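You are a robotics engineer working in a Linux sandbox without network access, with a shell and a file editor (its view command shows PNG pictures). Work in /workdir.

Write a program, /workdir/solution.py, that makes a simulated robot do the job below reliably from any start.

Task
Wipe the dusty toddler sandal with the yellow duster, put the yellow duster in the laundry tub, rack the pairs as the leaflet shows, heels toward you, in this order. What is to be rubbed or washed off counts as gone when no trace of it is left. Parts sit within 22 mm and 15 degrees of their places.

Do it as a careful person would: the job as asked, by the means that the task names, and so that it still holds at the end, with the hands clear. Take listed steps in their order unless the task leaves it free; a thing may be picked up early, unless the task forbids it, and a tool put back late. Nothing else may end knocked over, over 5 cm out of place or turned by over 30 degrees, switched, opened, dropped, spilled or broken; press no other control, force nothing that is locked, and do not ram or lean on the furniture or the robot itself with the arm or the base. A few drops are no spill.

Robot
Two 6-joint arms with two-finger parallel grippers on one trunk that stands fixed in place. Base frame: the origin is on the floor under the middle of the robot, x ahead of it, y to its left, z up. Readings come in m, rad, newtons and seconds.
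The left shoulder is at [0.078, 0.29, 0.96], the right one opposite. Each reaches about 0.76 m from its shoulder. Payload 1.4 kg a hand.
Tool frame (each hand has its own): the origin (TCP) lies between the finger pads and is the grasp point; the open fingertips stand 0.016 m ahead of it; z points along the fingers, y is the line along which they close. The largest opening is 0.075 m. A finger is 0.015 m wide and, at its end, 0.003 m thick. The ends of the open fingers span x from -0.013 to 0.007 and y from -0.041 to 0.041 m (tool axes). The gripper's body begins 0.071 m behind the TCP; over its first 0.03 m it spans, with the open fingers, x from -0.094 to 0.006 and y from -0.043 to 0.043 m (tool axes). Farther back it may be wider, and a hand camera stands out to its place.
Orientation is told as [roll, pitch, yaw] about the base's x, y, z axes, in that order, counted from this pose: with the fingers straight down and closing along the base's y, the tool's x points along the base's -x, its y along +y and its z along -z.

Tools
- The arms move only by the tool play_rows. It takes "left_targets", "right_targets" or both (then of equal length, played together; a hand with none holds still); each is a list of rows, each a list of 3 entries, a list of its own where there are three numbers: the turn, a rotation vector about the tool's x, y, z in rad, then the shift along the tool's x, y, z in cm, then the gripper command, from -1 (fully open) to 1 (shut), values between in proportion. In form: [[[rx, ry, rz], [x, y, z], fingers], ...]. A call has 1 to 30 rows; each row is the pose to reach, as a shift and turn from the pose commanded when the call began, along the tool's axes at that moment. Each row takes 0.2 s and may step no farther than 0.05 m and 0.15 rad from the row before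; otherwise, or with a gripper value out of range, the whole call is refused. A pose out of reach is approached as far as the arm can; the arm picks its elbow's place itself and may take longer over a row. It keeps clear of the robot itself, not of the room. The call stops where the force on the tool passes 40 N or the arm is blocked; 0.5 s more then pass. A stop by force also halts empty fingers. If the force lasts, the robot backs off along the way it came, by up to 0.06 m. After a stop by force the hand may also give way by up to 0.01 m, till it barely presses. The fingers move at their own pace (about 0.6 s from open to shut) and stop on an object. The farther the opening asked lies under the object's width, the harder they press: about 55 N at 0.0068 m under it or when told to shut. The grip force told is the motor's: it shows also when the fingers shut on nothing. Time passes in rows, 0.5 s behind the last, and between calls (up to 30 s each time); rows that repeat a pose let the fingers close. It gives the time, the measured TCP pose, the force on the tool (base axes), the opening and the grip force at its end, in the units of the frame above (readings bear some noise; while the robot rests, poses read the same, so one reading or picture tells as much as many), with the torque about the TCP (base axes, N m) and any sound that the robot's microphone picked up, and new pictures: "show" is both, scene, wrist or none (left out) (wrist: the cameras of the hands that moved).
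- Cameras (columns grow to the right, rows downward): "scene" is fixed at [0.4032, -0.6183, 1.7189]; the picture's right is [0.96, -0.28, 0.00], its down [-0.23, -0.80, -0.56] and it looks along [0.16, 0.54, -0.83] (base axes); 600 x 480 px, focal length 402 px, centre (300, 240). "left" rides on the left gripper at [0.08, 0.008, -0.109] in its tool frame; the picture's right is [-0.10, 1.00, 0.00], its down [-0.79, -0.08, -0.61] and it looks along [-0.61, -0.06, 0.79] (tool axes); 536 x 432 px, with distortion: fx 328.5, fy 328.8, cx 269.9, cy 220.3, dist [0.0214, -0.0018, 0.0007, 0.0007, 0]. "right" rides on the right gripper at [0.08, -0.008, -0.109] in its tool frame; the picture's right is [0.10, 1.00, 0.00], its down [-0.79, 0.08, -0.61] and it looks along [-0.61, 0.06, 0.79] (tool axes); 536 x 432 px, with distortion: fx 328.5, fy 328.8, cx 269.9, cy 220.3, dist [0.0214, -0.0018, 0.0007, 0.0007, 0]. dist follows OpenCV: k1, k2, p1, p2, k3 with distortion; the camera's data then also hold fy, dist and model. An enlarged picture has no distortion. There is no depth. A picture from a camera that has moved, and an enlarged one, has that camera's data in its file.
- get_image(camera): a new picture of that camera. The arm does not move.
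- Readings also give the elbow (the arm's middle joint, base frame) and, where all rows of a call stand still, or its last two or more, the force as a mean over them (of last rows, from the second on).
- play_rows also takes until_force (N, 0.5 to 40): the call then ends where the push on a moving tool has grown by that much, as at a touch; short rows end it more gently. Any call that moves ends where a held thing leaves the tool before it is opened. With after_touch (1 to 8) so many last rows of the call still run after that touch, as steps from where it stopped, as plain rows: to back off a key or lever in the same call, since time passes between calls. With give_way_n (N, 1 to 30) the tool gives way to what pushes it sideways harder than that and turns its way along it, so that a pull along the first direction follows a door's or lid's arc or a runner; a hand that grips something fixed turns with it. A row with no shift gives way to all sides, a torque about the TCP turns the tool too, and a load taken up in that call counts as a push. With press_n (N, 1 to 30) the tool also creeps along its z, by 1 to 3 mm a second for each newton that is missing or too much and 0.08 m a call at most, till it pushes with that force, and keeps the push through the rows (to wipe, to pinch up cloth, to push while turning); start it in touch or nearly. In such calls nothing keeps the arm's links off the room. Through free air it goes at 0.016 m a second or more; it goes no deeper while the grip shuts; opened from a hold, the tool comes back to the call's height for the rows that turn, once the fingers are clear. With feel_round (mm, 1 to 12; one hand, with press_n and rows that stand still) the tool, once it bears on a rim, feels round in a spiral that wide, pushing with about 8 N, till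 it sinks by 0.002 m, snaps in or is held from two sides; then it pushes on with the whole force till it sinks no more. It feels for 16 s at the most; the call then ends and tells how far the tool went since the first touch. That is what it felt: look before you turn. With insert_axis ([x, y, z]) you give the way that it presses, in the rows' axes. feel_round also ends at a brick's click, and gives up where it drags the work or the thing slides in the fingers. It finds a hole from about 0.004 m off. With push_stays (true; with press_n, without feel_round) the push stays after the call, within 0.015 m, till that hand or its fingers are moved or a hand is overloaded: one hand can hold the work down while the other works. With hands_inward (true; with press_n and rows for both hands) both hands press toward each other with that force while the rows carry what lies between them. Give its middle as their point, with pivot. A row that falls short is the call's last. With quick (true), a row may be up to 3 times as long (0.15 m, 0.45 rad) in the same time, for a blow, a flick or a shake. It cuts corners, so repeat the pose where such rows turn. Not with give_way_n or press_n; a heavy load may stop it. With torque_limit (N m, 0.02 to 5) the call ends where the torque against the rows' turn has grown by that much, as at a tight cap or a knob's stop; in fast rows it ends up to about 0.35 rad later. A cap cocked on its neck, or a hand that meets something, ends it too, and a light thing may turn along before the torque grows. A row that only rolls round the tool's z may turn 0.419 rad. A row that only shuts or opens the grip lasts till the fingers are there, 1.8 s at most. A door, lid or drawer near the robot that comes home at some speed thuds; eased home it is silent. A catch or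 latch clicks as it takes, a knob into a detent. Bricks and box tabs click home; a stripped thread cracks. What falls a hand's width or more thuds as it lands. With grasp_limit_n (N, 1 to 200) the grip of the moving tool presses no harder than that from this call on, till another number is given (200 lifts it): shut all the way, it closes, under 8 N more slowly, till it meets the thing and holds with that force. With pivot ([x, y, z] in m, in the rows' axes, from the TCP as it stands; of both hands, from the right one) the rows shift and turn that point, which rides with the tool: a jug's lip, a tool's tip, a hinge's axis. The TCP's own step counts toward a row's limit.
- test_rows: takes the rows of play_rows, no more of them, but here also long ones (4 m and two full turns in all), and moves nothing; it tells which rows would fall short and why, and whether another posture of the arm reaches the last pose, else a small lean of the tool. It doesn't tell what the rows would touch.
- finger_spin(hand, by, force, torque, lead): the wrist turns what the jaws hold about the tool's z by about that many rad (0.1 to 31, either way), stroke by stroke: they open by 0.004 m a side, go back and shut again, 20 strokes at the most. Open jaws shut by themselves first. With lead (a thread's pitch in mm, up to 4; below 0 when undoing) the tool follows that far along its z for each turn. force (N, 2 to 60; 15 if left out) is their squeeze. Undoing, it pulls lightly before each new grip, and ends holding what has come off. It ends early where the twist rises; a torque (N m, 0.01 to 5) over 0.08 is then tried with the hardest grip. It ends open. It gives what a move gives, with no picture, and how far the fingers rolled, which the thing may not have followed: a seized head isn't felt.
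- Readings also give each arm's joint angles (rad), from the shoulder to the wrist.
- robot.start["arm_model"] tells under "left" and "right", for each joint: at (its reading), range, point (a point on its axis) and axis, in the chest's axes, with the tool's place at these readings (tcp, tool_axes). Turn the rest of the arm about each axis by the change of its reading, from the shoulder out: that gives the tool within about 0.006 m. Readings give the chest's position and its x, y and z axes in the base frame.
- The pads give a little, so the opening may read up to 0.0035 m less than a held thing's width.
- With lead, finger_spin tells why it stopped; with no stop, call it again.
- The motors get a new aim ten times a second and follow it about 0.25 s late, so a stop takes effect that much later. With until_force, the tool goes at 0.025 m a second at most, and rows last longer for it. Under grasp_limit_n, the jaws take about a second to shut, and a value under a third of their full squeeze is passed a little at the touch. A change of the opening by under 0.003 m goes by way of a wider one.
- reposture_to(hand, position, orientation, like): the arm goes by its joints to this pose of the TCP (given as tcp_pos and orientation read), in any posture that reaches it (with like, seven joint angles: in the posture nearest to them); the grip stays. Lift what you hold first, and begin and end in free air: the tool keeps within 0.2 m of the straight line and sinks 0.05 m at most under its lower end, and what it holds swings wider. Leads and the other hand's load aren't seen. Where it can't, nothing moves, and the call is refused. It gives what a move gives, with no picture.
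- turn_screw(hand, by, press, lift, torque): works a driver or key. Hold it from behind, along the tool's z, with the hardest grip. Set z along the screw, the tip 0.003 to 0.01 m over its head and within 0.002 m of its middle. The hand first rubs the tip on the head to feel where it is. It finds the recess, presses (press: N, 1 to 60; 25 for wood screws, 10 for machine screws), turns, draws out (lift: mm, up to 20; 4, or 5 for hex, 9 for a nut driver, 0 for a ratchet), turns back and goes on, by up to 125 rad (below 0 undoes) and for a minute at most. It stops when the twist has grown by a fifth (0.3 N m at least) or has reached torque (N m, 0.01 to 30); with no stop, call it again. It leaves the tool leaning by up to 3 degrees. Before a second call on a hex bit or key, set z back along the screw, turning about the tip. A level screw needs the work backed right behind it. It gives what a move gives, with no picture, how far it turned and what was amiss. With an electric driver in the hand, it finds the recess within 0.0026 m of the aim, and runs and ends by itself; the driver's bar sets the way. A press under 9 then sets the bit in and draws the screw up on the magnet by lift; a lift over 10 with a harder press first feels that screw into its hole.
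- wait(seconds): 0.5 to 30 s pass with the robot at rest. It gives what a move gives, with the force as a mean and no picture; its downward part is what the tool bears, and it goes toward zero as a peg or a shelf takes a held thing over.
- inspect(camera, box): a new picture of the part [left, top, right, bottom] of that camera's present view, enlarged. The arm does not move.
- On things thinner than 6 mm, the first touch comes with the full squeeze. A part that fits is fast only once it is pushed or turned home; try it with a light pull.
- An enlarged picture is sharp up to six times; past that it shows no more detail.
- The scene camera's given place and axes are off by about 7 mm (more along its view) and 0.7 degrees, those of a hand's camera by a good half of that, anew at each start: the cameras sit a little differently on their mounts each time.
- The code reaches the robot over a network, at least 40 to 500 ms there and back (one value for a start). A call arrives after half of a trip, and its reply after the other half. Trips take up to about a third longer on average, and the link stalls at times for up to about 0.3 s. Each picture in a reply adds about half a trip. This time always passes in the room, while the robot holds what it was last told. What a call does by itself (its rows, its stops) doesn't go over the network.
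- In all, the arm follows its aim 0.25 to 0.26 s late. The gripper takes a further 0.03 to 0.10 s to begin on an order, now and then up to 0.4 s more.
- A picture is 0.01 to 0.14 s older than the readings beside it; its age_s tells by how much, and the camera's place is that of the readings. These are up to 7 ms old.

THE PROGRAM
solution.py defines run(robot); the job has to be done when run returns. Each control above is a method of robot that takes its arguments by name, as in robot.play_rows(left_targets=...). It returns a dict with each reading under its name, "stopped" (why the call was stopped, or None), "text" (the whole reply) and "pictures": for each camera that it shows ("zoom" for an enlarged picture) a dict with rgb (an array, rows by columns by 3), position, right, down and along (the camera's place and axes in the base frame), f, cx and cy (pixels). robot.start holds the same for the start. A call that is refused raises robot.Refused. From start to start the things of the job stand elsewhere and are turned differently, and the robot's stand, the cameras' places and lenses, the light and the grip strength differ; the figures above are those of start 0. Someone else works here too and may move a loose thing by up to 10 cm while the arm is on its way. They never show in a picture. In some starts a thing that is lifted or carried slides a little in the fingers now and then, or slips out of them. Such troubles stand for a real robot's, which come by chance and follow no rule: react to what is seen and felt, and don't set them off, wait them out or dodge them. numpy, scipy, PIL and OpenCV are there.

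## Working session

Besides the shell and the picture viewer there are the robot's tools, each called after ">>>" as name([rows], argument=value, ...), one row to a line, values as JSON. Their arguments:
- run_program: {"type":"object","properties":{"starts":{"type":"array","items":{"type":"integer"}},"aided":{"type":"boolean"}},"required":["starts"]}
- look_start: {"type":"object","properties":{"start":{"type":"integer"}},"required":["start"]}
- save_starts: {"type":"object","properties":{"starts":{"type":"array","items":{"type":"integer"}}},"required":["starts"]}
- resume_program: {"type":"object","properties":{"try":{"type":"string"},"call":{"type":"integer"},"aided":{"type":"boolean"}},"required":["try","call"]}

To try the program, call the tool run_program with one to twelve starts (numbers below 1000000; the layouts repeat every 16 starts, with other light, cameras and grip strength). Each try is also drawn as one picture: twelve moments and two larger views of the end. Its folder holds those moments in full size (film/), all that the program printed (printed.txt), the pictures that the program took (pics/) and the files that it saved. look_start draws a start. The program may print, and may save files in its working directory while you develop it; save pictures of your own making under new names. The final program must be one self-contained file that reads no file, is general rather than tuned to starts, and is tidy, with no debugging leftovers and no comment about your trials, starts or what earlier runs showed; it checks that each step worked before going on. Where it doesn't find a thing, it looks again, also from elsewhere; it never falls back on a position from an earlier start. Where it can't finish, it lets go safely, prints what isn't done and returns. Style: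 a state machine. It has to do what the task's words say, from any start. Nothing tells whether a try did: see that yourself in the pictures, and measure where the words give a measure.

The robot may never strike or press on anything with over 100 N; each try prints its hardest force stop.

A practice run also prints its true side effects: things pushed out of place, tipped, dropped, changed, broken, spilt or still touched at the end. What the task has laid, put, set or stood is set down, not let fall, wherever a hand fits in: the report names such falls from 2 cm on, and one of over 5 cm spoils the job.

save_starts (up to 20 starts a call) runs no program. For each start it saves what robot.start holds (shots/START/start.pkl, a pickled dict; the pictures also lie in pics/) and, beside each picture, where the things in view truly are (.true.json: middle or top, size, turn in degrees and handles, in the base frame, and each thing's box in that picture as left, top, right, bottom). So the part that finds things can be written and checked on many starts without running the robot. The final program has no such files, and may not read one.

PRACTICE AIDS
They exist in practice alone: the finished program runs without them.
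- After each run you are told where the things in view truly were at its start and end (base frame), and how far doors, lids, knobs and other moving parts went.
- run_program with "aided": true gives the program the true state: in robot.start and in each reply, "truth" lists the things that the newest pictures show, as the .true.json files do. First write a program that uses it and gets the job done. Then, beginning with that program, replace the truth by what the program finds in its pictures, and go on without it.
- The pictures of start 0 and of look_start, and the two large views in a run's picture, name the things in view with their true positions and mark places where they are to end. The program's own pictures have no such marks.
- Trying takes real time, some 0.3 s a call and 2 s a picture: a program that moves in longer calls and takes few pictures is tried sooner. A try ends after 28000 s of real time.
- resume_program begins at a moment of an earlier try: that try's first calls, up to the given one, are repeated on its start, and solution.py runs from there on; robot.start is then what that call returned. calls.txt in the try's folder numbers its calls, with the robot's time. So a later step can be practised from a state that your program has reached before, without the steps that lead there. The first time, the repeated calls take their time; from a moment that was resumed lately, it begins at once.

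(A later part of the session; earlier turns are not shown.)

```bash
cd /workdir && cat src/70_skills.py 
```

```text
# ---------------------------------------------------------------- handling things

CLOTH_HEIGHT = TABLE + 0.22
NO_BALLS = np.zeros((0, 4))


class Hands:
    """What the hands do with shoes and cloth. Each skill raises Trouble where it sees or feels that it failed."""

    def __init__(self, scene, planner, arms):
        self.scene, self.planner, self.arms = scene, planner, arms

    def other(self, arm):
        return self.arms[self.arms[0] is arm]

    def cover(self):
        return np.vstack([arm.balls(arm.now) for arm in self.arms])

    def travel(self, arm, position, axes, lowest=0.0, load=NO_BALLS, step=0.04):
        """Take the tool to a pose, or to above it: straight up, then across at the lowest height that clears all.

        Gives the place that it was taken to.
        """
        balls = np.vstack([hand_balls(max(arm.width, arm.opening)), load])
        for height in np.arange(max(lowest, TABLE + 0.04), TABLE + 0.33, 0.01):
            ends = [arm.posture(np.r_[point[:2], max(point[2], height)], turned)
                    for point, turned in (arm.pose(arm.wanted), (position, axes))]
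            postures = arm.kin.limited(np.linspace(*ends, 41))
            positions, turns = arm.pose(postures)
            if room(balls, positions - 0.008 * UP, turns, self.scene.obstacles()).min() >= WANTED_ROOM:
                break
        else:
            raise Trouble(f"the {arm.side} hand has no free way")
        if height > arm.aim[2] + 0.005:
            arm.move(positions[0], 0.02, turns[0])
        arm.follow(postures, step)
        return positions[-1]

    def park(self, arm):
        if not arm.parked and not arm.holds:
            self.travel(arm, *arm.pose(arm.rest), step=0.045)

    def look(self, arms, pose, subject=None, slope=deg(65), keen=0.5):
        """Bring a hand's camera over a pose and look; see Planner.viewpoint and Scene.sight."""
        arm, position, axes = self.planner.viewpoint(arms, pose, slope, keen)
        self.park(self.other(arm))
        arm.opening = FULL_OPENING
        self.travel(arm, position, axes)
        return self.scene.sight(arm, subject)

    def look_at(self, arms, shoe, **how):
        """Bring a shoe's pose up to date by a close look. Gives the view."""
        view, fits = self.look(arms, shoe.pose, shoe, **how)
        shoe.put(fits[shoe].pose if merit(fits[shoe]) > 1.3 else None)
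        return view

    def touch_down(self, arm, height, press):
        """Lower the tool until it is held up by `press` metres, or is well below the height where that should happen.

        Gives its lag in free air.
        """
        free = arm.lag
        while arm.lag < free + press and arm.position[2] > height - 0.012:
            arm.shift(-0.008 * UP, 0.005)
        return free

    def pick(self, shoe, grasp):
        arm = grasp.arm
        position, axes = tool_poses(shoe, grasp, shoe.pose)
        spare = room(hand_balls(NARROW_OPENING), position[None], axes[None], self.scene.obstacles(shoe), shoe.pose[2] + 0.03)
        arm.opening = NARROW_OPENING + np.clip(spare[0] - 0.007, 0, FULL_OPENING - NARROW_OPENING)
        self.travel(arm, position, axes, shoe.solid[..., 2].max() + 0.025)
        fit, shoe.doubtful = self.scene.sight(arm, shoe, just_seen=True)[1][shoe], True
        if merit(fit) < 1.1 or apart(fit.pose, shoe.pose) > 0.012:
            raise Trouble(f"the {shoe.name} has moved")
        shoe.pose = fit.pose
        position, axes = tool_poses(shoe, grasp, shoe.pose)
        above = np.r_[position[:2], arm.position[2]]
        arm.move(above, 0.01, axes)
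        arm.settle(above, axes)
        arm.shift(position + 0.006 * UP - above, 0.012)
        if arm.position[2] > position[2] + 0.024 or np.linalg.norm(arm.settle(position, axes)) > 0.011:
            raise Trouble(f"the fingers did not get round the {shoe.name}")
        opening = arm.opening
        arm.grip(shoe)
        if not 0.034 < arm.width < 0.056:
            arm.release(opening)
            raise Trouble(f"the fingers did not close on the heel of the {shoe.name}")
        shoe.put(None)
        shoe.held = True

    def place(self, shoe, grasp, target):
        """Carry a held shoe to a pose and set it down. If it comes down early on the rack, try clear of the rail."""
        arm, on_rack = grasp.arm, target[2] > TABLE
        position, axes = tool_poses(shoe, grasp, target)
        outline = (placed(shoe.shape.points[::2], target) - position) @ axes
        above = self.travel(arm, position, axes, position[2] + 0.03, np.c_[outline, np.zeros(len(outline))], 0.03)
        arm.settle(above, axes)
        arm.shift(position + 0.024 * UP - above, 0.015)
        if arm.position[2] > position[2] + 0.045 and on_rack:
            raise Trouble(f"the {shoe.name} met something on its way down")
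        arm.settle(np.r_[position[:2], arm.position[2]], axes, tries=1)
        free = self.touch_down(arm, position[2], 0.008)
        if arm.position[2] > position[2] + 0.009 and on_rack:
            arm.shift((arm.lag - free + 0.012) * UP, 0.008)
            arm.shift(-0.008 * about(2, target[3])[:, 0], 0.005)
            free = self.touch_down(arm, position[2], 0.008)
        if not arm.holds:
            raise Trouble(f"the {shoe.name} has left the fingers")
        arm.shift(max(arm.lag - free - 0.006, 0) * UP, 0.005)
        arm.release(max(NARROW_OPENING, arm.width + 0.016))
        shoe.put(target, doubtful=True)
        shoe.held = False
        arm.shift((shoe.solid[..., 2].max() + 0.03 - position[2]) * UP, 0.015)

    def pinch_duster(self):
        """Press the open fingers on the duster, shut them and lift it. Gives the arm that holds it."""
        scene, middle = self.scene, self.scene.cloth.mean(0)
        points = scene.cloth[::max(1, len(scene.cloth) // 50)]
        points = np.vstack([np.c_[points[:, :2], scene.floor(points) + rise] for rise in (0, 0.025, 0.05)])
        extra = 400 * ((points - middle + [0.012, 0, 0])[:, :2] ** 2).sum(1) + 80 * (points[:, 2] - scene.floor(points))
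        arm, position, axes = self.planner.fingertip_pose(self.arms, points, extra, scene.obstacles(scene.duster), "take the duster")
        self.park(self.other(arm))
        arm.opening = NARROW_OPENING
        self.travel(arm, position, axes, position[2] + 0.06)
        scene.find_duster([scene.zoom(middle + grid([-0.2, 0.2], [-0.2, 0.2], [0.0]))])
        if len(scene.cloth) and np.linalg.norm(scene.cloth.mean(0) - middle) > 0.03:
            raise Trouble("the duster has moved")
        arm.move(position + 0.025 * UP, 0.015)
        arm.settle(position + 0.025 * UP, axes, 0.004, 1)
        self.touch_down(arm, position[2], 0.01)
        arm.grip(scene.duster)
        scene.duster.pose = None
        arm.shift(0.08 * UP, 0.015)
        if not arm.holds:
            raise Trouble("the fingers did not get hold of the duster")
        return arm

    def wipe(self, arm, axes, sandal, back, front):
        """Rub the duster to and fro between two stations of the sandal's footbed, its tail laid behind the heel."""
        def tool(station, height):
            return spot((station, 0, height), sandal.pose) - axes @ FINGERTIP

        start = tool((back + front) / 2, 0.045)
        self.travel(arm, tool(-0.12, 0.2), axes, CLOTH_HEIGHT, step=0.03)
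        arm.move(tool(-0.12, 0.045), 0.025)
        arm.move(start, 0.025)
        arm.settle(start, axes)
        free = self.touch_down(arm, tool(0, 0.022)[2], 0.008)
        along, across = about(2, sandal.pose[3]).T[:2]
        lags = {back: -0.014, front: -0.003}
        for end in [back, front] * 5 + [back]:
            drift = (tool(end, 0) - arm.position) @ across * across + (arm.lag - free - 0.015) * UP
            arm.shift(((tool(end, 0) - arm.aim) @ along + lags[end]) * along + (0.4 * drift).clip(-0.003, 0.003), 0.015)
            miss = tool(end, 0) - arm.position
            lags[end] = np.clip(lags[end] + 0.6 * miss @ along, -0.035, 0.008)
            log('   stroke', end, mm([miss @ along, miss @ across, arm.position[2] - tool(0, 0.02)[2], arm.position[2] - arm.aim[2]]), mm([lags[end]]))
            if arm.position[2] < tool(0, 0.011)[2]:
                break
        arm.move(arm.position + 0.03 * UP, 0.015)
        arm.move(tool(-0.08, 0.2), 0.025)

    def stand_by(self, arm, point):
        """Hold the duster over the table, where the arm does not hide this point from the scene camera."""
        positions = self.scene.places(span(0.2, 0.05), span(0.5, 0.05)).reshape(-1, 3)
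        positions = positions[self.scene.on_table(positions)] * [1, 1, 0] + CLOTH_HEIGHT * UP
        outward = positions - arm.kin.base
        axes = attitude(np.arctan2(outward[:, 1], outward[:, 0]), deg(35))
        sight = (self.scene.camera.eye - point) / np.linalg.norm(self.scene.camera.eye - point)
        costs = strain(arm, positions, axes, 0.01) + 0.3 * np.linalg.norm(positions - arm.position, axis=1)
        for number in np.flatnonzero(np.isfinite(costs)):
            balls = np.vstack([arm.balls(arm.posture(positions[number], axes[number])), np.r_[positions[number] - 0.07 * UP, 0.07]])
            clear = (np.linalg.norm(np.cross(balls[:, :3] - point, sight), axis=1) - balls[:, 3]).min()
            costs[number] += 20 * max(0.08 - clear, 0)
        best = cheapest(costs, "hold the duster aside")
        self.travel(arm, positions[best], axes[best], step=0.03)

    def hand_over(self, giver):
        """Pass the hanging duster to the other hand, above the table."""
        taker, side = self.other(giver), SIDES[giver.side]
        meeting = np.array([self.scene.rack.pose[0] - 0.14, 0.0, CLOTH_HEIGHT + 0.04])
        giving, taking = attitude(-side * deg(50), deg(60)), attitude(side * deg(50), deg(85))
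        self.travel(giver, meeting - giving @ FINGERTIP, giving, step=0.03)
        giver.settle(meeting - giving @ FINGERTIP, giving, 0.004, 1)
        position = meeting - 0.045 * UP + 0.005 * taking[:, 2]
        taker.opening = FULL_OPENING
        self.travel(taker, position - 0.09 * taking[:, 2], taking)
        taker.settle(position - 0.09 * taking[:, 2], taking, 0.004, 1)
        taker.shift(0.09 * taking[:, 2], 0.02)
        taker.settle(position, taking, 0.004, 1)
        taker.grip(self.scene.duster)
        if not taker.holds:
            taker.release(FULL_OPENING)
            taker.shift(-0.1 * taking[:, 2], 0.02)
            raise Trouble("the other hand did not get hold of the duster")
        giver.release(0.05)
        giver.shift(-0.1 * giving[:, 2], 0.025)

    def lay_duster(self, arm, position, axes, into=None):
        """Lower the duster until the tool is at this pose, and let go."""
        self.travel(arm, position, axes, CLOTH_HEIGHT, step=0.03)
        if into:
            self.scene.confirm(into, self.cover())
        arm.move(position + 0.06 * UP, 0.015, axes)
        arm.settle(position + 0.06 * UP, axes, 0.005, 1)
        arm.shift(-0.06 * UP, 0.008)
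        arm.release(NARROW_OPENING)
        arm.move(position + 0.1 * UP - 0.03 * axes[:, 2] * [1, 1, 0], 0.02)

    def let_go(self, arm):
        """Lower what a hand holds until it rests on whatever is below, and leave it there."""
        self.touch_down(arm, self.scene.floor(arm.position[None])[0] + 0.03, 0.012)
        arm.release(max(NARROW_OPENING, arm.width + 0.016))
        arm.shift(0.08 * UP, 0.015)
```

```bash
cd /workdir && cat src/80_job.py dev/dbg.py dev/build.sh dev/ed.py
```

```text
# ---------------------------------------------------------------- the job

# The looks that tell a pair apart: the slope of each (degrees), and the lead that settles it by then.
FEET_LOOKS = ((100, 0.07), (80, 0.07), (110, 0.0))


class State(Enum):
    SURVEY = auto()
    CHOOSE = auto()
    SEARCH = auto()
    LOOK_AROUND = auto()
    ALIGN = auto()
    TELL_FEET = auto()
    EXAMINE = auto()
    FETCH_DUSTER = auto()
    CHECK_DUST = auto()
    WIPE = auto()
    HAND_OVER = auto()
    STOW_DUSTER = auto()
    APPROACH = auto()
    PICK = auto()
    PLACE = auto()
    RECOVER = auto()
    GIVE_UP = auto()
    DONE = auto()


class Job:
    """The state machine. Each state is the method of its name, which gives the next state."""

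    MOST_STEPS = 500
    MOST_SETBACKS = 25
    MOST_WIPES = 10

    def __init__(self, robot):
        self.robot = robot
        self.scene = Scene(robot)
        self.arms = [Arm(robot, side) for side in SIDES]
        self.planner = Planner(self.scene, self.arms)
        self.hands = Hands(self.scene, self.planner, self.arms)
        self.move, self.dusty = None, None
        self.wipes, self.clean_looks = 0, 0
        self.stowed, self.reviewed = False, False

    def run(self):
        state, steps, setbacks = State.RECOVER, 0, 0
        while state is not State.DONE:
            steps += 1
            if steps > self.MOST_STEPS or setbacks > self.MOST_SETBACKS:
                state = State.GIVE_UP
            try:
                state = getattr(self, state.name.lower())()
            except (Trouble, self.robot.Refused) as trouble:
                print(f"{state.name}: {trouble}")
                state, setbacks = State.RECOVER, setbacks + 1
        self.report()

    def report(self):
        undone = ["the sandal is not wiped clean"] * (not self.clean) + ["the duster is not in the tub"] * (not self.stowed)
        undone += [f"the {shoe.name} is not at its place" for shoe in self.scene.shoes if not self.scene.near_goal(shoe)]
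        print("Not done: " + "; ".join(undone) if undone else "Done.")

    @property
    def clean(self):
        return self.clean_looks >= 2

    @property
    def wiped(self):
        return self.clean or self.wipes >= self.MOST_WIPES

    @property
    def duster_arm(self):
        return next((arm for arm in self.arms if arm.holds is self.scene.duster), None)

    @property
    def free_arms(self):
        return [arm for arm in self.arms if not arm.holds]

    def lacking(self):
        """The things that the next step needs and whose places are not known."""
        scene = self.scene
        if self.duster_arm:
            needed = [scene.tub if self.wiped else scene.sandal]
        else:
            needed = [scene.tub, *scene.shoes] + [scene.duster] * (not self.stowed)
        return [thing for thing in needed if thing.pose is None]

    def recover(self):
        for arm in self.arms:
            if arm.load:
                arm.grip(arm.load)
                arm.load.held = bool(arm.holds)
            if arm.holds:
                arm.shift(max(TABLE + 0.17 - arm.aim[2], 0) * UP, 0.02)
            else:
                arm.opening, arm.load = max(arm.opening, NARROW_OPENING), None
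                self.hands.park(arm)
        return State.SURVEY

    def survey(self):
        scene = self.scene
        scene.survey(self.hands.cover())
        self.note_duster()
        return State.CHOOSE

    def note_duster(self):
        scene = self.scene
        if self.duster_arm:
            scene.duster.pose = None
        elif self.wiped and scene.duster.pose is not None and scene.tub.pose is not None:
            self.stowed = scene.duster_in_tub(0.06 if self.stowed else 0.01)

    def choose(self):
        scene = self.scene
        if self.move and self.move.shoe.held:
            self.move = self.planner.set_down(self.move.shoe, self.move.grasp)
            return State.PLACE
        if self.lacking():
            return State.SEARCH
        scene.mark_ground()
        if any(arm.mount is None for arm in self.arms):
            return State.ALIGN
        if self.duster_arm:
            return State.STOW_DUSTER if self.wiped else State.CHECK_DUST
        if not all(shoe.told for shoe in scene.shoes):
            return State.TELL_FEET
        if any(shoe.doubtful for shoe in scene.shoes):
            return State.EXAMINE
        if not self.stowed:
            return State.FETCH_DUSTER
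        shoe = next((shoe for shoe in scene.shoes if not scene.racked(shoe)), None)
        if shoe:
            shoe.reseated += scene.near_goal(shoe)
            self.move, self.reviewed = self.planner.next_move(shoe), False
            return State.APPROACH
        if not self.reviewed:
            for shoe in scene.shoes:
                shoe.doubtful = self.reviewed = True
            return State.EXAMINE
        for arm in self.arms:
            self.hands.park(arm)
        return State.DONE

    def search(self):
        """Take the arms out of the scene camera's way and search its view."""
        if not all(arm.parked for arm in self.free_arms):
            for arm in self.free_arms:
                self.hands.park(arm)
            self.survey()
        self.scene.search()
        return State.LOOK_AROUND if self.lacking() else State.CHOOSE

    def look_around(self):
        """Search with the hands' cameras, from one end of the table to the other."""
        scene = self.scene
        for side in (-0.45, -0.27, -0.09, 0.09, 0.27, 0.45):
            for ahead in (-0.19, -0.02):
                pose = np.r_[spot((ahead, side, 0.02), scene.rack.pose), 0]
                arms = [arm for arm in self.free_arms if abs(pose[1] - arm.kin.base[1]) < 0.45]
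                if not arms:
                    continue
                view = self.hands.look(arms, pose)[0]
                for shoe in scene.find_shoes([view]):
                    shoe.doubtful = True
                if scene.tub.pose is None:
                    scene.find_tub([view])
                if scene.duster.pose is None:
                    scene.find_duster([view])
                    self.note_duster()
                if not self.lacking():
                    return State.CHOOSE
        raise Trouble("not to be found: " + ", ".join(thing.name for thing in self.lacking()))

    def align(self):
        """Learn where each hand truly is, by a look at the rack and the shoes before it."""
        for arm in self.arms[::-1]:
            if arm.mount is None:
                self.hands.look([arm], np.r_[spot((-0.17, 0.2 * SIDES[arm.side], 0), self.scene.rack.pose), 0])
        return State.CHOOSE

    def nearest(self, shoes):
        active = min(self.free_arms, key=lambda arm: arm.parked)
        return min(shoes, key=lambda shoe: np.linalg.norm(shoe.pose[:3] - active.position))

    def tell_feet(self):
        """Tell left shoes from right ones by how they curve, seen from above, and the dusty sandal from its mate."""
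        scene = self.scene
        leftness, dust = dict.fromkeys(scene.shoes, 0.0), {}
        for slope, clear in FEET_LOOKS:
            untold = [shoe for shoe in scene.shoes if not shoe.told]
            for shoe in sorted(untold, key=lambda shoe: -shoe.pose[1]):
                view = self.hands.look_at(self.free_arms, shoe, slope=deg(slope), keen=4)
                if shoe.pose is None:
                    return State.SURVEY
                leftness[shoe] += scene.leftness(view, shoe)
                if shoe.kind is KINDS["sandal"]:
                    dust[shoe] = np.nansum(scene.dust(view, shoe))
            for left, right in zip(untold[::2], untold[1::2]):
                lead = leftness[left] - leftness[right]
                if abs(lead) >= clear:
                    left.told = right.told = True
                    if left in dust:
                        scene.sandal = left if (dust[left] > dust[right]) == (lead > 0) else right
                    if lead < 0:
                        left.pose, right.pose = right.pose, left.pose
        return State.SURVEY

    def examine(self):
        """Look at the doubtful shoes from nearby, the nearest first."""
        while doubtful := [shoe for shoe in self.scene.shoes if shoe.doubtful]:
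            self.hands.look_at(self.free_arms, self.nearest(doubtful))
        return State.SURVEY

    def fetch_duster(self):
        arm = self.hands.pinch_duster()
        self.hands.stand_by(arm, self.scene.sandal.pose[:3])
        return State.SURVEY

    def check_dust(self):
        """See where the sandal stands now and what dust is left. It is clean once two looks in a row show none."""
        scene, sandal = self.scene, self.scene.sandal
        self.hands.stand_by(self.duster_arm, sandal.pose[:3])
        scene.cover = self.hands.cover()
        view = scene.close_up(sandal.pose)
        fit = locate(view, sandal.shape, sandal.pose, scene.solids(sandal))
        sandal.put(fit.pose if merit(fit) > 1.5 else None)
        if sandal.pose is None:
            return State.SURVEY
        dust = scene.dust(view, sandal)
        log('   dust', dust, merit(fit), fit.share, truth_of(self.robot, sandal, sandal.pose))
        self.dusty = ~(dust < 0.035)
        self.clean_looks = 0 if self.dusty.any() else self.clean_looks + 1
        return State.SURVEY if self.wiped else State.WIPE

    def wipe(self):
        holder, sandal = self.duster_arm, self.scene.sandal
        arm, axes = self.planner.wiping_pose([holder, self.hands.other(holder)], sandal)
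        if arm is not holder:
            return State.HAND_OVER
        rear, front = self.dusty | ~self.dusty.any()
        self.wipes += 1
        self.hands.wipe(arm, axes, sandal, -0.062 if rear else -0.045, -0.026 if front else -0.04)
        return State.CHECK_DUST

    def hand_over(self):
        giver = self.duster_arm
        self.hands.hand_over(giver)
        self.hands.park(giver)
        return State.SURVEY

    def stow_duster(self):
        scene = self.scene
        points = placed(grid(span(0.03, 0.01), span(0.03, 0.01), np.arange(0.025, 0.11, 0.015)), scene.tub.pose)
        extra = 400 * ((points - scene.tub.pose[:3])[:, :2] ** 2).sum(1) + 12 * (points[:, 2] - TABLE)
        arm, position, axes = self.planner.fingertip_pose(self.arms, points, extra, scene.obstacles(), "reach into the tub")
        if arm is not self.duster_arm:
            return State.HAND_OVER
        self.hands.lay_duster(arm, position, axes, scene.tub)
        self.hands.park(arm)
        return State.SURVEY

    def approach(self):
        shoe, grasp = self.move.shoe, self.move.grasp
        before = shoe.pose
        self.hands.look_at([grasp.arm], shoe, slope=deg(115 if grasp.facing else 65))
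        return State.SURVEY if shoe.pose is None or apart(shoe.pose, before) > 0.012 else State.PICK

    def pick(self):
        self.hands.pick(self.move.shoe, self.move.grasp)
        return State.PLACE

    def place(self):
        self.hands.place(*self.move[:3])
        return State.EXAMINE

    def give_up(self):
        """Set down what the hands hold and take them away, as far as that can be done."""
        for arm in self.arms:
            with suppress(Trouble, self.robot.Refused):
                if self.move and arm.holds is self.move.shoe:
                    self.hands.place(*self.planner.set_down(self.move.shoe, self.move.grasp)[:3])
            with suppress(Trouble, self.robot.Refused):
                if arm.holds:
                    self.hands.let_go(arm)
                self.hands.park(arm)
        return State.DONE


def run(robot):
    Job(robot).run()


# ======== development only
import pickle, time, traceback
np.set_printoptions(precision=4, suppress=True, linewidth=200)
LOG=open('log.txt','w')
def log(*a): LOG.write(' '.join(str(x) for x in a)+'\n'); LOG.flush()
def mm(v): return (np.asarray(v)*1000).round().astype(int).tolist()
class Rec:
    def __init__(s,robot): s.r=robot; s.start=robot.start; s.Refused=robot.Refused; s.n=0; s.calls=[]; s.truth=robot.start.get('truth'); s.t=0
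    def __getattr__(s,name):
        def f(**k):
            r=getattr(s.r,name)(**k); s.n+=1; s.t=r.get('time_s',s.t)
            s.calls.append((s.n,name,{a:b for a,b in k.items() if 'targets' not in a},{a:b for a,b in r.items() if a not in('pictures',)}))
            if r.get('truth'): s.truth=r['truth']
            if r.get('stopped'): log('   STOP',s.n,r['stopped'])
            snd=[l for l in r.get('text','').split('\n') if 'sound' in l or 'heard' in l]
            if snd: log('   SOUND',s.n,snd)
            return r
        return f
def kname(shoe): return shoe.name.split()[1]
def tpose(t): return np.array([t['centre'][0],t['centre'][1],t['centre'][2]-t['size'][2]/2,np.radians(t['yaw']+90)])
def truth_of(R,shoe,p):
    T=[t for t in (R.truth or []) if kname(shoe) in t['name'] and 'centre' in t and 'size' in t]
    if not T: return '-'
    t=min(T,key=lambda t:np.linalg.norm(np.array(t['centre'][:2])-p[:2])); q=tpose(t)
    return f"true{mm(q[:3])} {np.degrees(wrap(q[3])):.0f} tilt{t['tilt']} d{mm(p[:2]-q[:2])} {np.degrees(wrap(p[3]-q[3])):.0f}"
SNAP=[]
def snap(job,tag):
    SNAP.append(dict(n=job.robot.n,tag=tag,poses={t.name:None if t.pose is None else t.pose.copy() for t in [job.scene.rack,job.scene.tub,job.scene.duster,job.scene.leaflet]+job.scene.shoes},
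        arms={a.side:dict(faults=a.faults.copy(),doubt=a.doubt.copy(),mount=a.mount,wanted=a.wanted.copy(),ordered=a.ordered.copy(),opening=a.opening) for a in job.arms},ground=job.scene.ground,sway=getattr(job.scene,'sway',None),
        flags={k:v for k,v in job.__dict__.items() if isinstance(v,(int,bool,float))}))
def wrap_method(cls,name,after=None,before=None):
    f=getattr(cls,name)
    def g(self,*a,**k):
        b=before(self,*a,**k) if before else None
        r=f(self,*a,**k)
        if after: after(self,r,b,*a,**k)
        return r
    setattr(cls,name,g)
JOB=[]
for st in State:
    if hasattr(Job,st.name.lower()):
        def before(job,st=st):
            m=job.move; extra=''
            if st.name=='APPROACH': extra=f"{m.shoe.name} {m.grasp.arm.side} tilt{np.degrees(m.grasp.tilt):.0f} st{m.grasp.station} f{m.grasp.facing:.0f} -> {mm(m.target[:3])} {np.degrees(m.target[3]):.0f} cost{m.cost:.2f}"
            log(f"{job.robot.n} t{job.robot.t:.0f} {st.name}",extra); snap(job,st.name)
        wrap_method(Job,st.name.lower(),before=before)
def after_sight(sc,r,b,arm,subject=None,**k):
    fits=r[1]
    log(f"   sight#{sc.robot.n} {arm.side} q{mm(arm.faults[[0,3,4,5]])} w{mm(arm.faults[6:9])} inn{mm(arm.inn)}",' '.join(f"{t.name[0]}{t.name.split()[-1][:2]}:{merit(f):.1f}/{f.share:.1f}" for t,f in fits.items()))
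    if subject: log(f"     {subject.name} moved{mm(fits[subject].pose[:2]-b[:2])} {np.degrees(wrap(fits[subject].pose[3]-b[3])):.0f}",truth_of(sc.robot,subject,fits[subject].pose))
def before_sight(sc,arm,subject=None,**k):
    snap(JOB[0],('sight',arm.side,subject.name if subject else None)); return subject.pose.copy() if subject else None
wrap_method(Scene,'sight',after_sight,before_sight)
wrap_method(Arm,'learn',lambda a,r,b,sway,sp:setattr(a,'inn',sway))
def after_survey(sc,r,b,cover):
    lost=[f"{t.name} {merit(f):.1f}/{f.share:.1f}->{merit(t.last_fit):.1f}/{t.last_fit.share:.1f} {1000*apart(f.pose,t.last_fit.pose):.0f}" for t,d,f in b if t.doubtful and not d]
    if lost: log('   doubt',lost)
wrap_method(Scene,'survey',after_survey,lambda sc,cover:[(t,t.doubtful,t.last_fit) for t in sc.known()])
def after_search(sc,r,b):
    for s in b: log('   found',s.name,None if s.pose is None else truth_of(sc.robot,s,s.pose))
wrap_method(Scene,'search',after_search,lambda sc:sc.missing())
def after_left(sc,r,b,view,shoe):
    e=unplaced(view.eye,shoe.pose); log(f"     leftness {shoe.name} y{shoe.pose[1]:.2f} {100*r:.1f} side{e[1]*1000:.0f} el{np.degrees(np.arctan2(e[2],-e[0])):.0f}",sc.dust(view,shoe) if 'sandal' in shoe.name else '')
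wrap_method(Scene,'leftness',after_left)
wrap_method(Job,'tell_feet',lambda j,r,b:log('   TOLD',[(l.pose[1]>r.pose[1])==(kname(l)=='sandal') for l,r in zip(j.scene.shoes[::2],j.scene.shoes[1::2]) if l.pose is not None and r.pose is not None],j.scene.sandal and j.scene.sandal.name))
def cheat(job,*a):
    if CHEAT:
        for l,r in zip(job.scene.shoes[::2],job.scene.shoes[1::2]):
            if (l.pose[1]>r.pose[1])!=(kname(l)=='sandal'): (l.pose,l.doubtful),(r.pose,r.doubtful)=(r.pose,r.doubtful),(l.pose,l.doubtful); l.last_fit=r.last_fit=None
def before_choose(job):
    if not job.lacking() and not hasattr(job,'cheated'): job.cheated=True; cheat(job)
wrap_method(Job,'choose',before=before_choose)
wrap_method(Arm,'settle',lambda a,r,b,p,*k,**kk:VERBOSE and log(f"   settle {a.side} {mm(b)}->{mm(a.position-p)} calls..{a.robot.n}"),lambda a,p,*k,**kk:a.position-p)
wrap_method(Arm,'grip',lambda a,r,b,o:log(f"   grip#{a.robot.n} {a.side} {o.name} w{a.width:.4f} at{mm(a.position)}"))
wrap_method(Arm,'release',lambda a,r,b,o:log(f"   release#{a.robot.n} {a.side} w{b[0]:.4f} at{mm(b[1])} moved{mm(a.position-b[1])}"),lambda a,o:(a.width,a.position))
wrap_method(Hands,'touch_down',lambda h,r,b,a,z,*k:log(f"   touch {1000*(a.position[2]-z):.0f} free{1000*r:.0f} lag{mm(a.position-a.aim)} calls..{a.robot.n}"))
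CHEAT=False; VERBOSE=True
_print=print
def print(*a): _print(*a); log('!!',*a)
def run(robot):
    R=Rec(robot); t0=time.time(); c0=time.process_time()
    try:
        job=Job(R); JOB.append(job); setup(job); job.run()
    except Exception: _print(traceback.format_exc()[-900:]); log(traceback.format_exc())
    finally:
        log(f'end calls {R.n} sim {R.t:.0f} real {time.time()-t0:.0f} cpu {time.process_time()-c0:.0f} rss {__import__("resource").getrusage(0).ru_maxrss//1024}'); pickle.dump((R.calls,SNAP),open('rec.pkl','wb'))
def setup(job): pass
#!/bin/bash
# build.sh            -> clean program;  build.sh dbg [extra.py] -> with logging
cd /workdir; cat src/*.py > solution.py
if [ "$1" = dbg ]; then cat dev/dbg.py >> solution.py; shift; for f in "$@"; do cat $f >> solution.py; done; fi
python3 -m py_compile solution.py && wc -l solution.py
def sub(f,a,b,n=1):
    f='/workdir/src/'+f; s=open(f).read(); assert s.count(a)>=1,(f,a); assert n!=1 or s.count(a)==1,(f,a,s.count(a)); open(f,'w').write(s.replace(a,b))
def between(f,a,b,new):
    f='/workdir/src/'+f; s=open(f).read(); i=s.index(a); j=s.index(b,i+1) if b else len(s); open(f,'w').write(s[:i]+new+s[j:])
```

```bash
cd /workdir && dev/build.sh dbg
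```

```text
1837 solution.py
```

>>> run_program(starts=[20,21,24,25,26,27,28,29,31,23,32,33], aided=true)

```text
start 20: the program ran to its end; ended at 317 s after 168 calls; force stops 0; side effects: none; picture: runs/025_start20/film.png
truly, at the start (base frame, m): yellow duster middle [0.732, 0.449, 0.751]; dusty toddler sandal middle [0.521, 0.136, 0.763], turned -90.0 degrees; tub top [0.776, -0.411, 0.744], turned -93.0 degrees; toddler clog middle [0.538, 0.223, 0.765], turned -83.0 degrees; toddler clog middle [0.473, 0.469, 0.765], turned 18.0 degrees; toddler sandal middle [0.542, -0.143, 0.763], turned -85.0 degrees; toddler trainer middle [0.559, -0.306, 0.775], turned -89.0 degrees; toddler trainer middle [0.522, 0.322, 0.775], turned -74.0 degrees; toddler slip-on middle [0.569, -0.457, 0.767], turned -117.0 degrees; toddler slip-on middle [0.533, 0.006, 0.767], turned -63.0 degrees
truly, at the end (base frame, m): yellow duster middle [0.732, 0.449, 0.751]; dusty toddler sandal middle [0.521, 0.136, 0.763], turned -90.0 degrees; tub top [0.776, -0.411, 0.744], turned -93.0 degrees; toddler clog middle [0.538, 0.223, 0.765], turned -83.0 degrees; toddler clog middle [0.473, 0.469, 0.765], turned 18.0 degrees; toddler sandal middle [0.542, -0.143, 0.763], turned -85.0 degrees; toddler trainer middle [0.559, -0.306, 0.775], turned -89.0 degrees; toddler trainer middle [0.522, 0.322, 0.775], turned -74.0 degrees; toddler slip-on middle [0.569, -0.457, 0.767], turned -117.0 degrees; toddler slip-on middle [0.533, 0.006, 0.767], turned -63.0 degrees
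FETCH_DUSTER: the duster has moved
FETCH_DUSTER: the duster has moved
FETCH_DUSTER: the duster has moved
FETCH_DUSTER: the duster has moved
FETCH_DUSTER: the duster has moved
FETCH_DUSTER: the duster has moved
FETCH_DUSTER: the duster has moved
FETCH_DUSTER: the duster has moved
FETCH_DUSTER: the duster has moved
FETCH_DUSTER: the duster has moved
FETCH_DUSTER: the duster has moved
FETCH_DUSTER: the duster has moved
FETCH_DUSTER: the duster has moved
FETCH_DUSTER: the duster has moved
FETCH_DUSTER: the duster has moved
FETCH_DUSTER: the duster has moved
FETCH_DUSTER: the duster has moved
FETCH_DUSTER: the duster has moved
FETCH_DUSTER: the duster has moved
FETCH_DUSTER: the duster has moved
FETCH_DUSTER: the duster has moved
FETCH_DUSTER: the duster has moved
FETCH_DUSTER: the duster has moved
FETCH_DUSTER: the duster has moved
FETCH_DUSTER: the duster has moved
FETCH_DUSTER: the duster has moved
Not done: the sandal is not wiped clean; the duster is not in the tub; the left clog is not at its place; the right clog is not at its place; the left sandal is not at its place; the right sandal is not at its place; the left trainer is not at its place; the right trainer is not at its place; the left slip-on is not at its place; the right slip-on is not at its place

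start 21: the program ran to its end; ended at 773 s after 423 calls; force stops 0; side effects: none; picture: runs/025_start21/film.png
truly, at the start (base frame, m): yellow duster middle [0.732, 0.449, 0.751]; dusty toddler sandal middle [0.515, 0.106, 0.763], turned -81.0 degrees; tub top [0.677, -0.401, 0.744], turned -83.0 degrees; toddler clog middle [0.522, 0.211, 0.765], turned -84.0 degrees; toddler clog middle [0.519, 0.477, 0.765], turned -112.0 degrees; toddler sandal middle [0.501, -0.087, 0.763], turned 74.0 degrees; toddler trainer middle [0.532, -0.221, 0.775], turned -88.0 degrees; toddler trainer middle [0.529, 0.35, 0.775], turned -76.0 degrees; toddler slip-on middle [0.501, -0.393, 0.767], turned -7.0 degrees; toddler slip-on middle [0.546, 0.007, 0.767], turned -86.0 degrees
truly, at the end (base frame, m): yellow duster middle [0.688, -0.375, 0.757]; dusty toddler sandal middle [0.717, 0.163, 0.803], turned -91.0 degrees; tub top [0.677, -0.401, 0.744], turned -83.0 degrees; toddler clog middle [0.71, 0.313, 0.805], turned -90.0 degrees; toddler clog middle [0.708, 0.243, 0.805], turned -91.0 degrees; toddler sandal middle [0.715, 0.091, 0.803], turned -91.0 degrees; toddler trainer middle [0.716, 0.01, 0.815], turned -92.0 degrees; toddler trainer middle [0.711, -0.051, 0.815], turned -88.0 degrees; toddler slip-on middle [0.719, -0.13, 0.807], turned -88.0 degrees; toddler slip-on middle [0.715, -0.201, 0.807], turned -89.0 degrees
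Done.

start 24: the program ran to its end; ended at 338 s after 167 calls; force stops 0; side effects: none; picture: runs/025_start24/film.png
truly, at the start (base frame, m): yellow duster middle [0.732, 0.449, 0.751]; dusty toddler sandal middle [0.535, 0.102, 0.763], turned -82.0 degrees; tub top [0.76, -0.406, 0.744], turned -79.0 degrees; toddler clog middle [0.512, 0.219, 0.765], turned -70.0 degrees; toddler clog middle [0.519, 0.503, 0.765], turned 40.0 degrees; toddler sandal middle [0.517, -0.116, 0.763], turned -88.0 degrees; toddler trainer middle [0.53, -0.243, 0.775], turned -108.0 degrees; toddler trainer middle [0.524, 0.337, 0.775], turned -106.0 degrees; toddler slip-on middle [0.541, -0.403, 0.767], turned -90.0 degrees; toddler slip-on middle [0.545, 0.019, 0.767], turned -90.0 degrees
truly, at the end (base frame, m): yellow duster middle [0.732, 0.449, 0.751]; dusty toddler sandal middle [0.535, 0.102, 0.763], turned -82.0 degrees; tub top [0.76, -0.406, 0.744], turned -79.0 degrees; toddler clog middle [0.512, 0.219, 0.765], turned -70.0 degrees; toddler clog middle [0.519, 0.503, 0.765], turned 40.0 degrees; toddler sandal middle [0.517, -0.116, 0.763], turned -88.0 degrees; toddler trainer middle [0.53, -0.243, 0.775], turned -108.0 degrees; toddler trainer middle [0.524, 0.337, 0.775], turned -106.0 degrees; toddler slip-on middle [0.541, -0.403, 0.767], turned -90.0 degrees; toddler slip-on middle [0.545, 0.019, 0.767], turned -90.0 degrees
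FETCH_DUSTER: the duster has moved
FETCH_DUSTER: the duster has moved
FETCH_DUSTER: the duster has moved
FETCH_DUSTER: the duster has moved
FETCH_DUSTER: the duster has moved
FETCH_DUSTER: the duster has moved
FETCH_DUSTER: the duster has moved
FETCH_DUSTER: the duster has moved
FETCH_DUSTER: the duster has moved
FETCH_DUSTER: the duster has moved
FETCH_DUSTER: the duster has moved
FETCH_DUSTER: the duster has moved
FETCH_DUSTER: the duster has moved
FETCH_DUSTER: the duster has moved
FETCH_DUSTER: the duster has moved
FETCH_DUSTER: the duster has moved
FETCH_DUSTER: the duster has moved
FETCH_DUSTER: the duster has moved
FETCH_DUSTER: the duster has moved
FETCH_DUSTER: the duster has moved
FETCH_DUSTER: the duster has moved
FETCH_DUSTER: the duster has moved
FETCH_DUSTER: the duster has moved
FETCH_DUSTER: the duster has moved
FETCH_DUSTER: the duster has moved
FETCH_DUSTER: the duster has moved
Not done: the sandal is not wiped clean; the duster is not in the tub; the left clog is not at its place; the right clog is not at its place; the left sandal is not at its place; the right sandal is not at its place; the left trainer is not at its place; the right trainer is not at its place; the left slip-on is not at its place; the right slip-on is not at its place

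start 25: the program ran to its end; ended at 947 s after 500 calls; force stops 0; side effects: none; picture: runs/025_start25/film.png
truly, at the start (base frame, m): yellow duster middle [0.732, 0.449, 0.751]; dusty toddler sandal middle [0.516, 0.097, 0.763], turned -100.0 degrees; tub top [0.752, -0.388, 0.744], turned -92.0 degrees; toddler clog middle [0.514, 0.243, 0.765], turned -91.0 degrees; toddler clog middle [0.517, 0.484, 0.765], turned 1.0 degrees; toddler sandal middle [0.537, -0.136, 0.763], turned -90.0 degrees; toddler trainer middle [0.533, -0.23, 0.775], turned -105.0 degrees; toddler trainer middle [0.53, 0.325, 0.775], turned -97.0 degrees; toddler slip-on middle [0.532, -0.393, 0.767], turned 72.0 degrees; toddler slip-on middle [0.535, -0.021, 0.767], turned -83.0 degrees
truly, at the end (base frame, m): yellow duster middle [0.769, -0.395, 0.756]; dusty toddler sandal middle [0.715, 0.154, 0.803], turned -88.0 degrees; tub top [0.752, -0.388, 0.744], turned -92.0 degrees; toddler clog middle [0.713, 0.306, 0.805], turned -88.0 degrees; toddler clog middle [0.72, 0.232, 0.805], turned -88.0 degrees; toddler sandal middle [0.715, 0.084, 0.803], turned -89.0 degrees; toddler trainer middle [0.715, 0.005, 0.815], turned -90.0 degrees; toddler trainer middle [0.714, -0.06, 0.815], turned -93.0 degrees; toddler slip-on middle [0.715, -0.136, 0.807], turned -89.0 degrees; toddler slip-on middle [0.717, -0.204, 0.807], turned -93.0 degrees
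Done.

start 26: the program ran to its end; ended at 733 s after 457 calls; force stops 0; side effects: none; picture: runs/025_start26/film.png
truly, at the start (base frame, m): yellow duster middle [0.682, 0.399, 0.751]; dusty toddler sandal middle [0.469, 0.052, 0.763], turned -85.0 degrees; tub top [0.744, -0.46, 0.744], turned -96.0 degrees; toddler clog middle [0.499, 0.168, 0.765], turned -93.0 degrees; toddler clog middle [0.497, 0.475, 0.765], turned 69.0 degrees; toddler sandal middle [0.469, -0.173, 0.763], turned -90.0 degrees; toddler trainer middle [0.465, -0.274, 0.775], turned -94.0 degrees; toddler trainer middle [0.472, 0.266, 0.775], turned -89.0 degrees; toddler slip-on middle [0.535, -0.433, 0.767], turned 91.0 degrees; toddler slip-on middle [0.492, -0.041, 0.767], turned 81.0 degrees
truly, at the end (base frame, m): yellow duster middle [0.759, -0.486, 0.76]; dusty toddler sandal middle [0.664, 0.107, 0.803], turned -91.0 degrees; tub top [0.744, -0.46, 0.744], turned -96.0 degrees; toddler clog middle [0.667, 0.255, 0.805], turned -92.0 degrees; toddler clog middle [0.665, 0.187, 0.805], turned -91.0 degrees; toddler sandal middle [0.665, 0.036, 0.803], turned -92.0 degrees; toddler trainer middle [0.663, -0.042, 0.815], turned -89.0 degrees; toddler trainer middle [0.667, -0.102, 0.815], turned -85.0 degrees; toddler slip-on middle [0.666, -0.185, 0.807], turned -90.0 degrees; toddler slip-on middle [0.664, -0.254, 0.807], turned -91.0 degrees
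PICK: the left clog has moved
Done.

start 27: the program ran to its end; ended at 1050 s after 734 calls; force stops 0; side effects: none; picture: runs/025_start27/film.png
truly, at the start (base frame, m): yellow duster middle [0.632, 0.349, 0.751]; dusty toddler sandal middle [0.441, -0.016, 0.763], turned -94.0 degrees; tub top [0.756, -0.49, 0.744], turned -59.0 degrees; toddler clog middle [0.432, 0.125, 0.765], turned -71.0 degrees; toddler clog middle [0.447, 0.363, 0.765], turned -86.0 degrees; toddler sandal middle [0.394, -0.229, 0.763], turned 21.0 degrees; toddler trainer middle [0.483, -0.528, 0.775], turned -121.0 degrees; toddler trainer middle [0.421, 0.227, 0.775], turned 89.0 degrees; toddler slip-on middle [0.464, -0.416, 0.767], turned -92.0 degrees; toddler slip-on middle [0.423, -0.103, 0.767], turned 88.0 degrees; toddler shoe rack middle [0.621, -0.05, 0.771], turned -90.0 degrees
truly, at the end (base frame, m): yellow duster middle [0.632, 0.349, 0.751]; dusty toddler sandal middle [0.441, -0.016, 0.763], turned -94.0 degrees; tub top [0.756, -0.49, 0.744], turned -59.0 degrees; toddler clog middle [0.432, 0.125, 0.765], turned -71.0 degrees; toddler sandal middle [0.394, -0.229, 0.763], turned 21.0 degrees; toddler trainer middle [0.483, -0.528, 0.775], turned -121.0 degrees; toddler trainer middle [0.421, 0.227, 0.775], turned 89.0 degrees; toddler slip-on middle [0.464, -0.416, 0.767], turned -92.0 degrees; toddler slip-on middle [0.423, -0.103, 0.767], turned 88.0 degrees
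Not done: the sandal is not wiped clean; the duster is not in the tub; the left clog is not at its place; the right clog is not at its place; the left sandal is not at its place; the right sandal is not at its place; the left trainer is not at its place; the right trainer is not at its place; the left slip-on is not at its place; the right slip-on is not at its place

start 28: the program ran to its end; ended at 866 s after 486 calls; force stops 0; side effects: none; picture: runs/025_start28/film.png
truly, at the start (base frame, m): yellow duster middle [0.732, 0.449, 0.751]; dusty toddler sandal middle [0.528, 0.122, 0.763], turned -102.0 degrees; tub top [0.783, -0.384, 0.744], turned -95.0 degrees; toddler clog middle [0.527, 0.219, 0.765], turned -90.0 degrees; toddler clog middle [0.58, 0.52, 0.765], turned -35.0 degrees; toddler sandal middle [0.52, -0.12, 0.763], turned 76.0 degrees; toddler trainer middle [0.538, -0.22, 0.775], turned -84.0 degrees; toddler trainer middle [0.53, 0.297, 0.775], turned -85.0 degrees; toddler slip-on middle [0.522, -0.379, 0.767], turned 86.0 degrees; toddler slip-on middle [0.528, 0.004, 0.767], turned -83.0 degrees
truly, at the end (base frame, m): yellow duster middle [0.798, -0.345, 0.761]; dusty toddler sandal middle [0.717, 0.157, 0.803], turned -90.0 degrees; tub top [0.783, -0.384, 0.744], turned -95.0 degrees; toddler clog middle [0.713, 0.307, 0.805], turned -89.0 degrees; toddler clog middle [0.717, 0.239, 0.805], turned -90.0 degrees; toddler sandal middle [0.714, 0.088, 0.803], turned -91.0 degrees; toddler trainer middle [0.705, 0.012, 0.815], turned -90.0 degrees; toddler trainer middle [0.714, -0.057, 0.815], turned -91.0 degrees; toddler slip-on middle [0.716, -0.136, 0.807], turned -91.0 degrees; toddler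 slip-on middle [0.72, -0.202, 0.807], turned -91.0 degrees
PLACE: the right hand was stopped: stopped in row 4 (right hand): the held thing left the tool; the commanded pose is now the measured one
Done.

start 29: the program ran to its end; ended at 788 s after 455 calls; force stops 0; side effects: none; picture: runs/025_start29/film.png
truly, at the start (base frame, m): yellow duster middle [0.682, 0.399, 0.751]; dusty toddler sandal middle [0.488, 0.085, 0.763], turned -91.0 degrees; tub top [0.761, -0.43, 0.744], turned -75.0 degrees; toddler clog middle [0.491, 0.17, 0.765], turned -91.0 degrees; toddler clog middle [0.56, 0.486, 0.765], turned -9.0 degrees; toddler sandal middle [0.487, -0.14, 0.763], turned -84.0 degrees; toddler trainer middle [0.48, -0.297, 0.775], turned -61.0 degrees; toddler trainer middle [0.486, 0.255, 0.775], turned -90.0 degrees; toddler slip-on middle [0.553, -0.48, 0.767], turned 143.0 degrees; toddler slip-on middle [0.473, -0.038, 0.767], turned 67.0 degrees
truly, at the end (base frame, m): yellow duster middle [0.768, -0.402, 0.758]; dusty toddler sandal middle [0.661, 0.104, 0.803], turned -89.0 degrees; tub top [0.761, -0.43, 0.744], turned -75.0 degrees; toddler clog middle [0.667, 0.249, 0.805], turned -89.0 degrees; toddler clog middle [0.663, 0.184, 0.805], turned -89.0 degrees; toddler sandal middle [0.666, 0.033, 0.803], turned -89.0 degrees; toddler trainer middle [0.667, -0.039, 0.815], turned -88.0 degrees; toddler trainer middle [0.662, -0.107, 0.815], turned -91.0 degrees; toddler slip-on middle [0.666, -0.185, 0.807], turned -89.0 degrees; toddler slip-on middle [0.662, -0.254, 0.807], turned -90.0 degrees
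PLACE: the right hand was stopped: stopped in row 6 (right hand): the held thing left the tool; the commanded pose is now the measured one
Done.

start 31: the program ran to its end; ended at 672 s after 389 calls; force stops 0; side effects: none; picture: runs/025_start31/film.png
truly, at the start (base frame, m): yellow duster middle [0.732, 0.449, 0.751]; dusty toddler sandal middle [0.527, 0.118, 0.763], turned -85.0 degrees; tub top [0.764, -0.381, 0.744], turned -93.0 degrees; toddler clog middle [0.514, 0.226, 0.765], turned -89.0 degrees; toddler clog middle [0.516, 0.527, 0.765], turned 6.0 degrees; toddler sandal middle [0.533, -0.149, 0.763], turned -90.0 degrees; toddler trainer middle [0.525, -0.235, 0.775], turned -92.0 degrees; toddler trainer middle [0.531, 0.311, 0.775], turned -89.0 degrees; toddler slip-on middle [0.533, -0.326, 0.767], turned 98.0 degrees; toddler slip-on middle [0.53, 0.018, 0.767], turned -97.0 degrees
truly, at the end (base frame, m): yellow duster middle [0.732, -0.376, 0.765]; dusty toddler sandal middle [0.714, 0.152, 0.803], turned -88.0 degrees; tub top [0.764, -0.381, 0.744], turned -93.0 degrees; toddler clog middle [0.718, 0.301, 0.805], turned -88.0 degrees; toddler clog middle [0.714, 0.231, 0.805], turned -89.0 degrees; toddler sandal middle [0.715, 0.083, 0.803], turned -90.0 degrees; toddler trainer middle [0.719, 0.013, 0.815], turned -89.0 degrees; toddler trainer middle [0.717, -0.056, 0.815], turned -90.0 degrees; toddler slip-on middle [0.717, -0.134, 0.807], turned -89.0 degrees; toddler slip-on middle [0.713, -0.204, 0.807], turned -92.0 degrees
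Done.

start 23: the program ran to its end; ended at 817 s after 422 calls; force stops 0; side effects: none; picture: runs/025_start23/film.png
truly, at the start (base frame, m): yellow duster middle [0.732, 0.449, 0.751]; dusty toddler sandal middle [0.52, 0.118, 0.763], turned -101.0 degrees; tub top [0.743, -0.406, 0.744], turned -84.0 degrees; toddler clog middle [0.534, 0.208, 0.765], turned -89.0 degrees; toddler clog middle [0.55, 0.503, 0.765], turned 162.0 degrees; toddler sandal middle [0.54, -0.109, 0.763], turned -84.0 degrees; toddler trainer middle [0.534, -0.201, 0.775], turned -84.0 degrees; toddler trainer middle [0.517, 0.302, 0.775], turned -101.0 degrees; toddler slip-on middle [0.495, -0.361, 0.767], turned -7.0 degrees; toddler slip-on middle [0.517, 0.004, 0.767], turned -101.0 degrees
truly, at the end (base frame, m): yellow duster middle [0.738, -0.402, 0.756]; dusty toddler sandal middle [0.714, 0.155, 0.803], turned -89.0 degrees; tub top [0.743, -0.406, 0.744], turned -84.0 degrees; toddler clog middle [0.715, 0.304, 0.805], turned -90.0 degrees; toddler clog middle [0.718, 0.236, 0.805], turned -90.0 degrees; toddler sandal middle [0.716, 0.086, 0.803], turned -88.0 degrees; toddler trainer middle [0.714, 0.011, 0.815], turned -89.0 degrees; toddler trainer middle [0.717, -0.053, 0.815], turned -91.0 degrees; toddler slip-on middle [0.712, -0.133, 0.807], turned -90.0 degrees; toddler slip-on middle [0.716, -0.2, 0.807], turned -90.0 degrees
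PLACE: the left hand was stopped: stopped in row 8 (left hand): the held thing left the tool; the commanded pose is now the measured one
Done.

start 32: the program ran to its end; ended at 777 s after 449 calls; force stops 0; side effects: none; picture: runs/025_start32/film.png
truly, at the start (base frame, m): yellow duster middle [0.732, 0.449, 0.751]; dusty toddler sandal middle [0.521, 0.126, 0.763], turned -97.0 degrees; tub top [0.771, -0.413, 0.744], turned -70.0 degrees; toddler clog middle [0.52, 0.223, 0.765], turned -83.0 degrees; toddler clog middle [0.504, 0.455, 0.765], turned -33.0 degrees; toddler sandal middle [0.528, -0.106, 0.763], turned 67.0 degrees; toddler trainer middle [0.533, -0.252, 0.775], turned -93.0 degrees; toddler trainer middle [0.537, 0.326, 0.775], turned -94.0 degrees; toddler slip-on middle [0.544, -0.433, 0.767], turned 56.0 degrees; toddler slip-on middle [0.539, 0.028, 0.767], turned -101.0 degrees
truly, at the end (base frame, m): yellow duster middle [0.769, -0.408, 0.757]; dusty toddler sandal middle [0.713, 0.156, 0.803], turned -89.0 degrees; tub top [0.771, -0.413, 0.744], turned -70.0 degrees; toddler clog middle [0.712, 0.304, 0.805], turned -89.0 degrees; toddler clog middle [0.714, 0.233, 0.805], turned -90.0 degrees; toddler sandal middle [0.714, 0.087, 0.803], turned -90.0 degrees; toddler trainer middle [0.714, 0.012, 0.815], turned -88.0 degrees; toddler trainer middle [0.72, -0.056, 0.815], turned -89.0 degrees; toddler slip-on middle [0.714, -0.139, 0.807], turned -93.0 degrees; toddler slip-on middle [0.712, -0.204, 0.807], turned -90.0 degrees
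PLACE: the left hand was stopped: stopped in row 8 (left hand): the held thing left the tool; the commanded pose is now the measured one
Done.

start 33: the program ran to its end; ended at 345 s after 168 calls; force stops 0; side effects: none; picture: runs/025_start33/film.png
truly, at the start (base frame, m): yellow duster middle [0.732, 0.449, 0.751]; dusty toddler sandal middle [0.529, 0.118, 0.763], turned -88.0 degrees; tub top [0.75, -0.403, 0.744], turned -61.0 degrees; toddler clog middle [0.549, 0.209, 0.765], turned -90.0 degrees; toddler clog middle [0.545, 0.459, 0.765], turned 58.0 degrees; toddler sandal middle [0.531, -0.112, 0.763], turned -94.0 degrees; toddler trainer middle [0.527, -0.207, 0.775], turned -99.0 degrees; toddler trainer middle [0.542, 0.339, 0.775], turned -99.0 degrees; toddler slip-on middle [0.467, -0.333, 0.767], turned 44.0 degrees; toddler slip-on middle [0.515, -0.019, 0.767], turned -92.0 degrees
truly, at the end (base frame, m): yellow duster middle [0.732, 0.449, 0.751]; dusty toddler sandal middle [0.529, 0.118, 0.763], turned -88.0 degrees; tub top [0.75, -0.403, 0.744], turned -61.0 degrees; toddler clog middle [0.549, 0.209, 0.765], turned -90.0 degrees; toddler clog middle [0.545, 0.459, 0.765], turned 58.0 degrees; toddler sandal middle [0.531, -0.112, 0.763], turned -94.0 degrees; toddler trainer middle [0.527, -0.207, 0.775], turned -99.0 degrees; toddler trainer middle [0.542, 0.339, 0.775], turned -99.0 degrees; toddler slip-on middle [0.467, -0.333, 0.767], turned 44.0 degrees; toddler slip-on middle [0.515, -0.019, 0.767], turned -92.0 degrees
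FETCH_DUSTER: the duster has moved
FETCH_DUSTER: the duster has moved
FETCH_DUSTER: the duster has moved
FETCH_DUSTER: the duster has moved
FETCH_DUSTER: the duster has moved
FETCH_DUSTER: the duster has moved
FETCH_DUSTER: the duster has moved
FETCH_DUSTER: the duster has moved
FETCH_DUSTER: the duster has moved
FETCH_DUSTER: the duster has moved
FETCH_DUSTER: the duster has moved
FETCH_DUSTER: the duster has moved
FETCH_DUSTER: the duster has moved
FETCH_DUSTER: the duster has moved
FETCH_DUSTER: the duster has moved
FETCH_DUSTER: the duster has moved
FETCH_DUSTER: the duster has moved
FETCH_DUSTER: the duster has moved
FETCH_DUSTER: the duster has moved
FETCH_DUSTER: the duster has moved
FETCH_DUSTER: the duster has moved
FETCH_DUSTER: the duster has moved
FETCH_DUSTER: the duster has moved
FETCH_DUSTER: the duster has moved
FETCH_DUSTER: the duster has moved
FETCH_DUSTER: the duster has moved
Not done: the sandal is not wiped clean; the duster is not in the tub; the left clog is not at its place; the right clog is not at its place; the left sandal is not at its place; the right sandal is not at its place; the left trainer is not at its place; the right trainer is not at its place; the left slip-on is not at its place; the right slip-on is not at its place
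```

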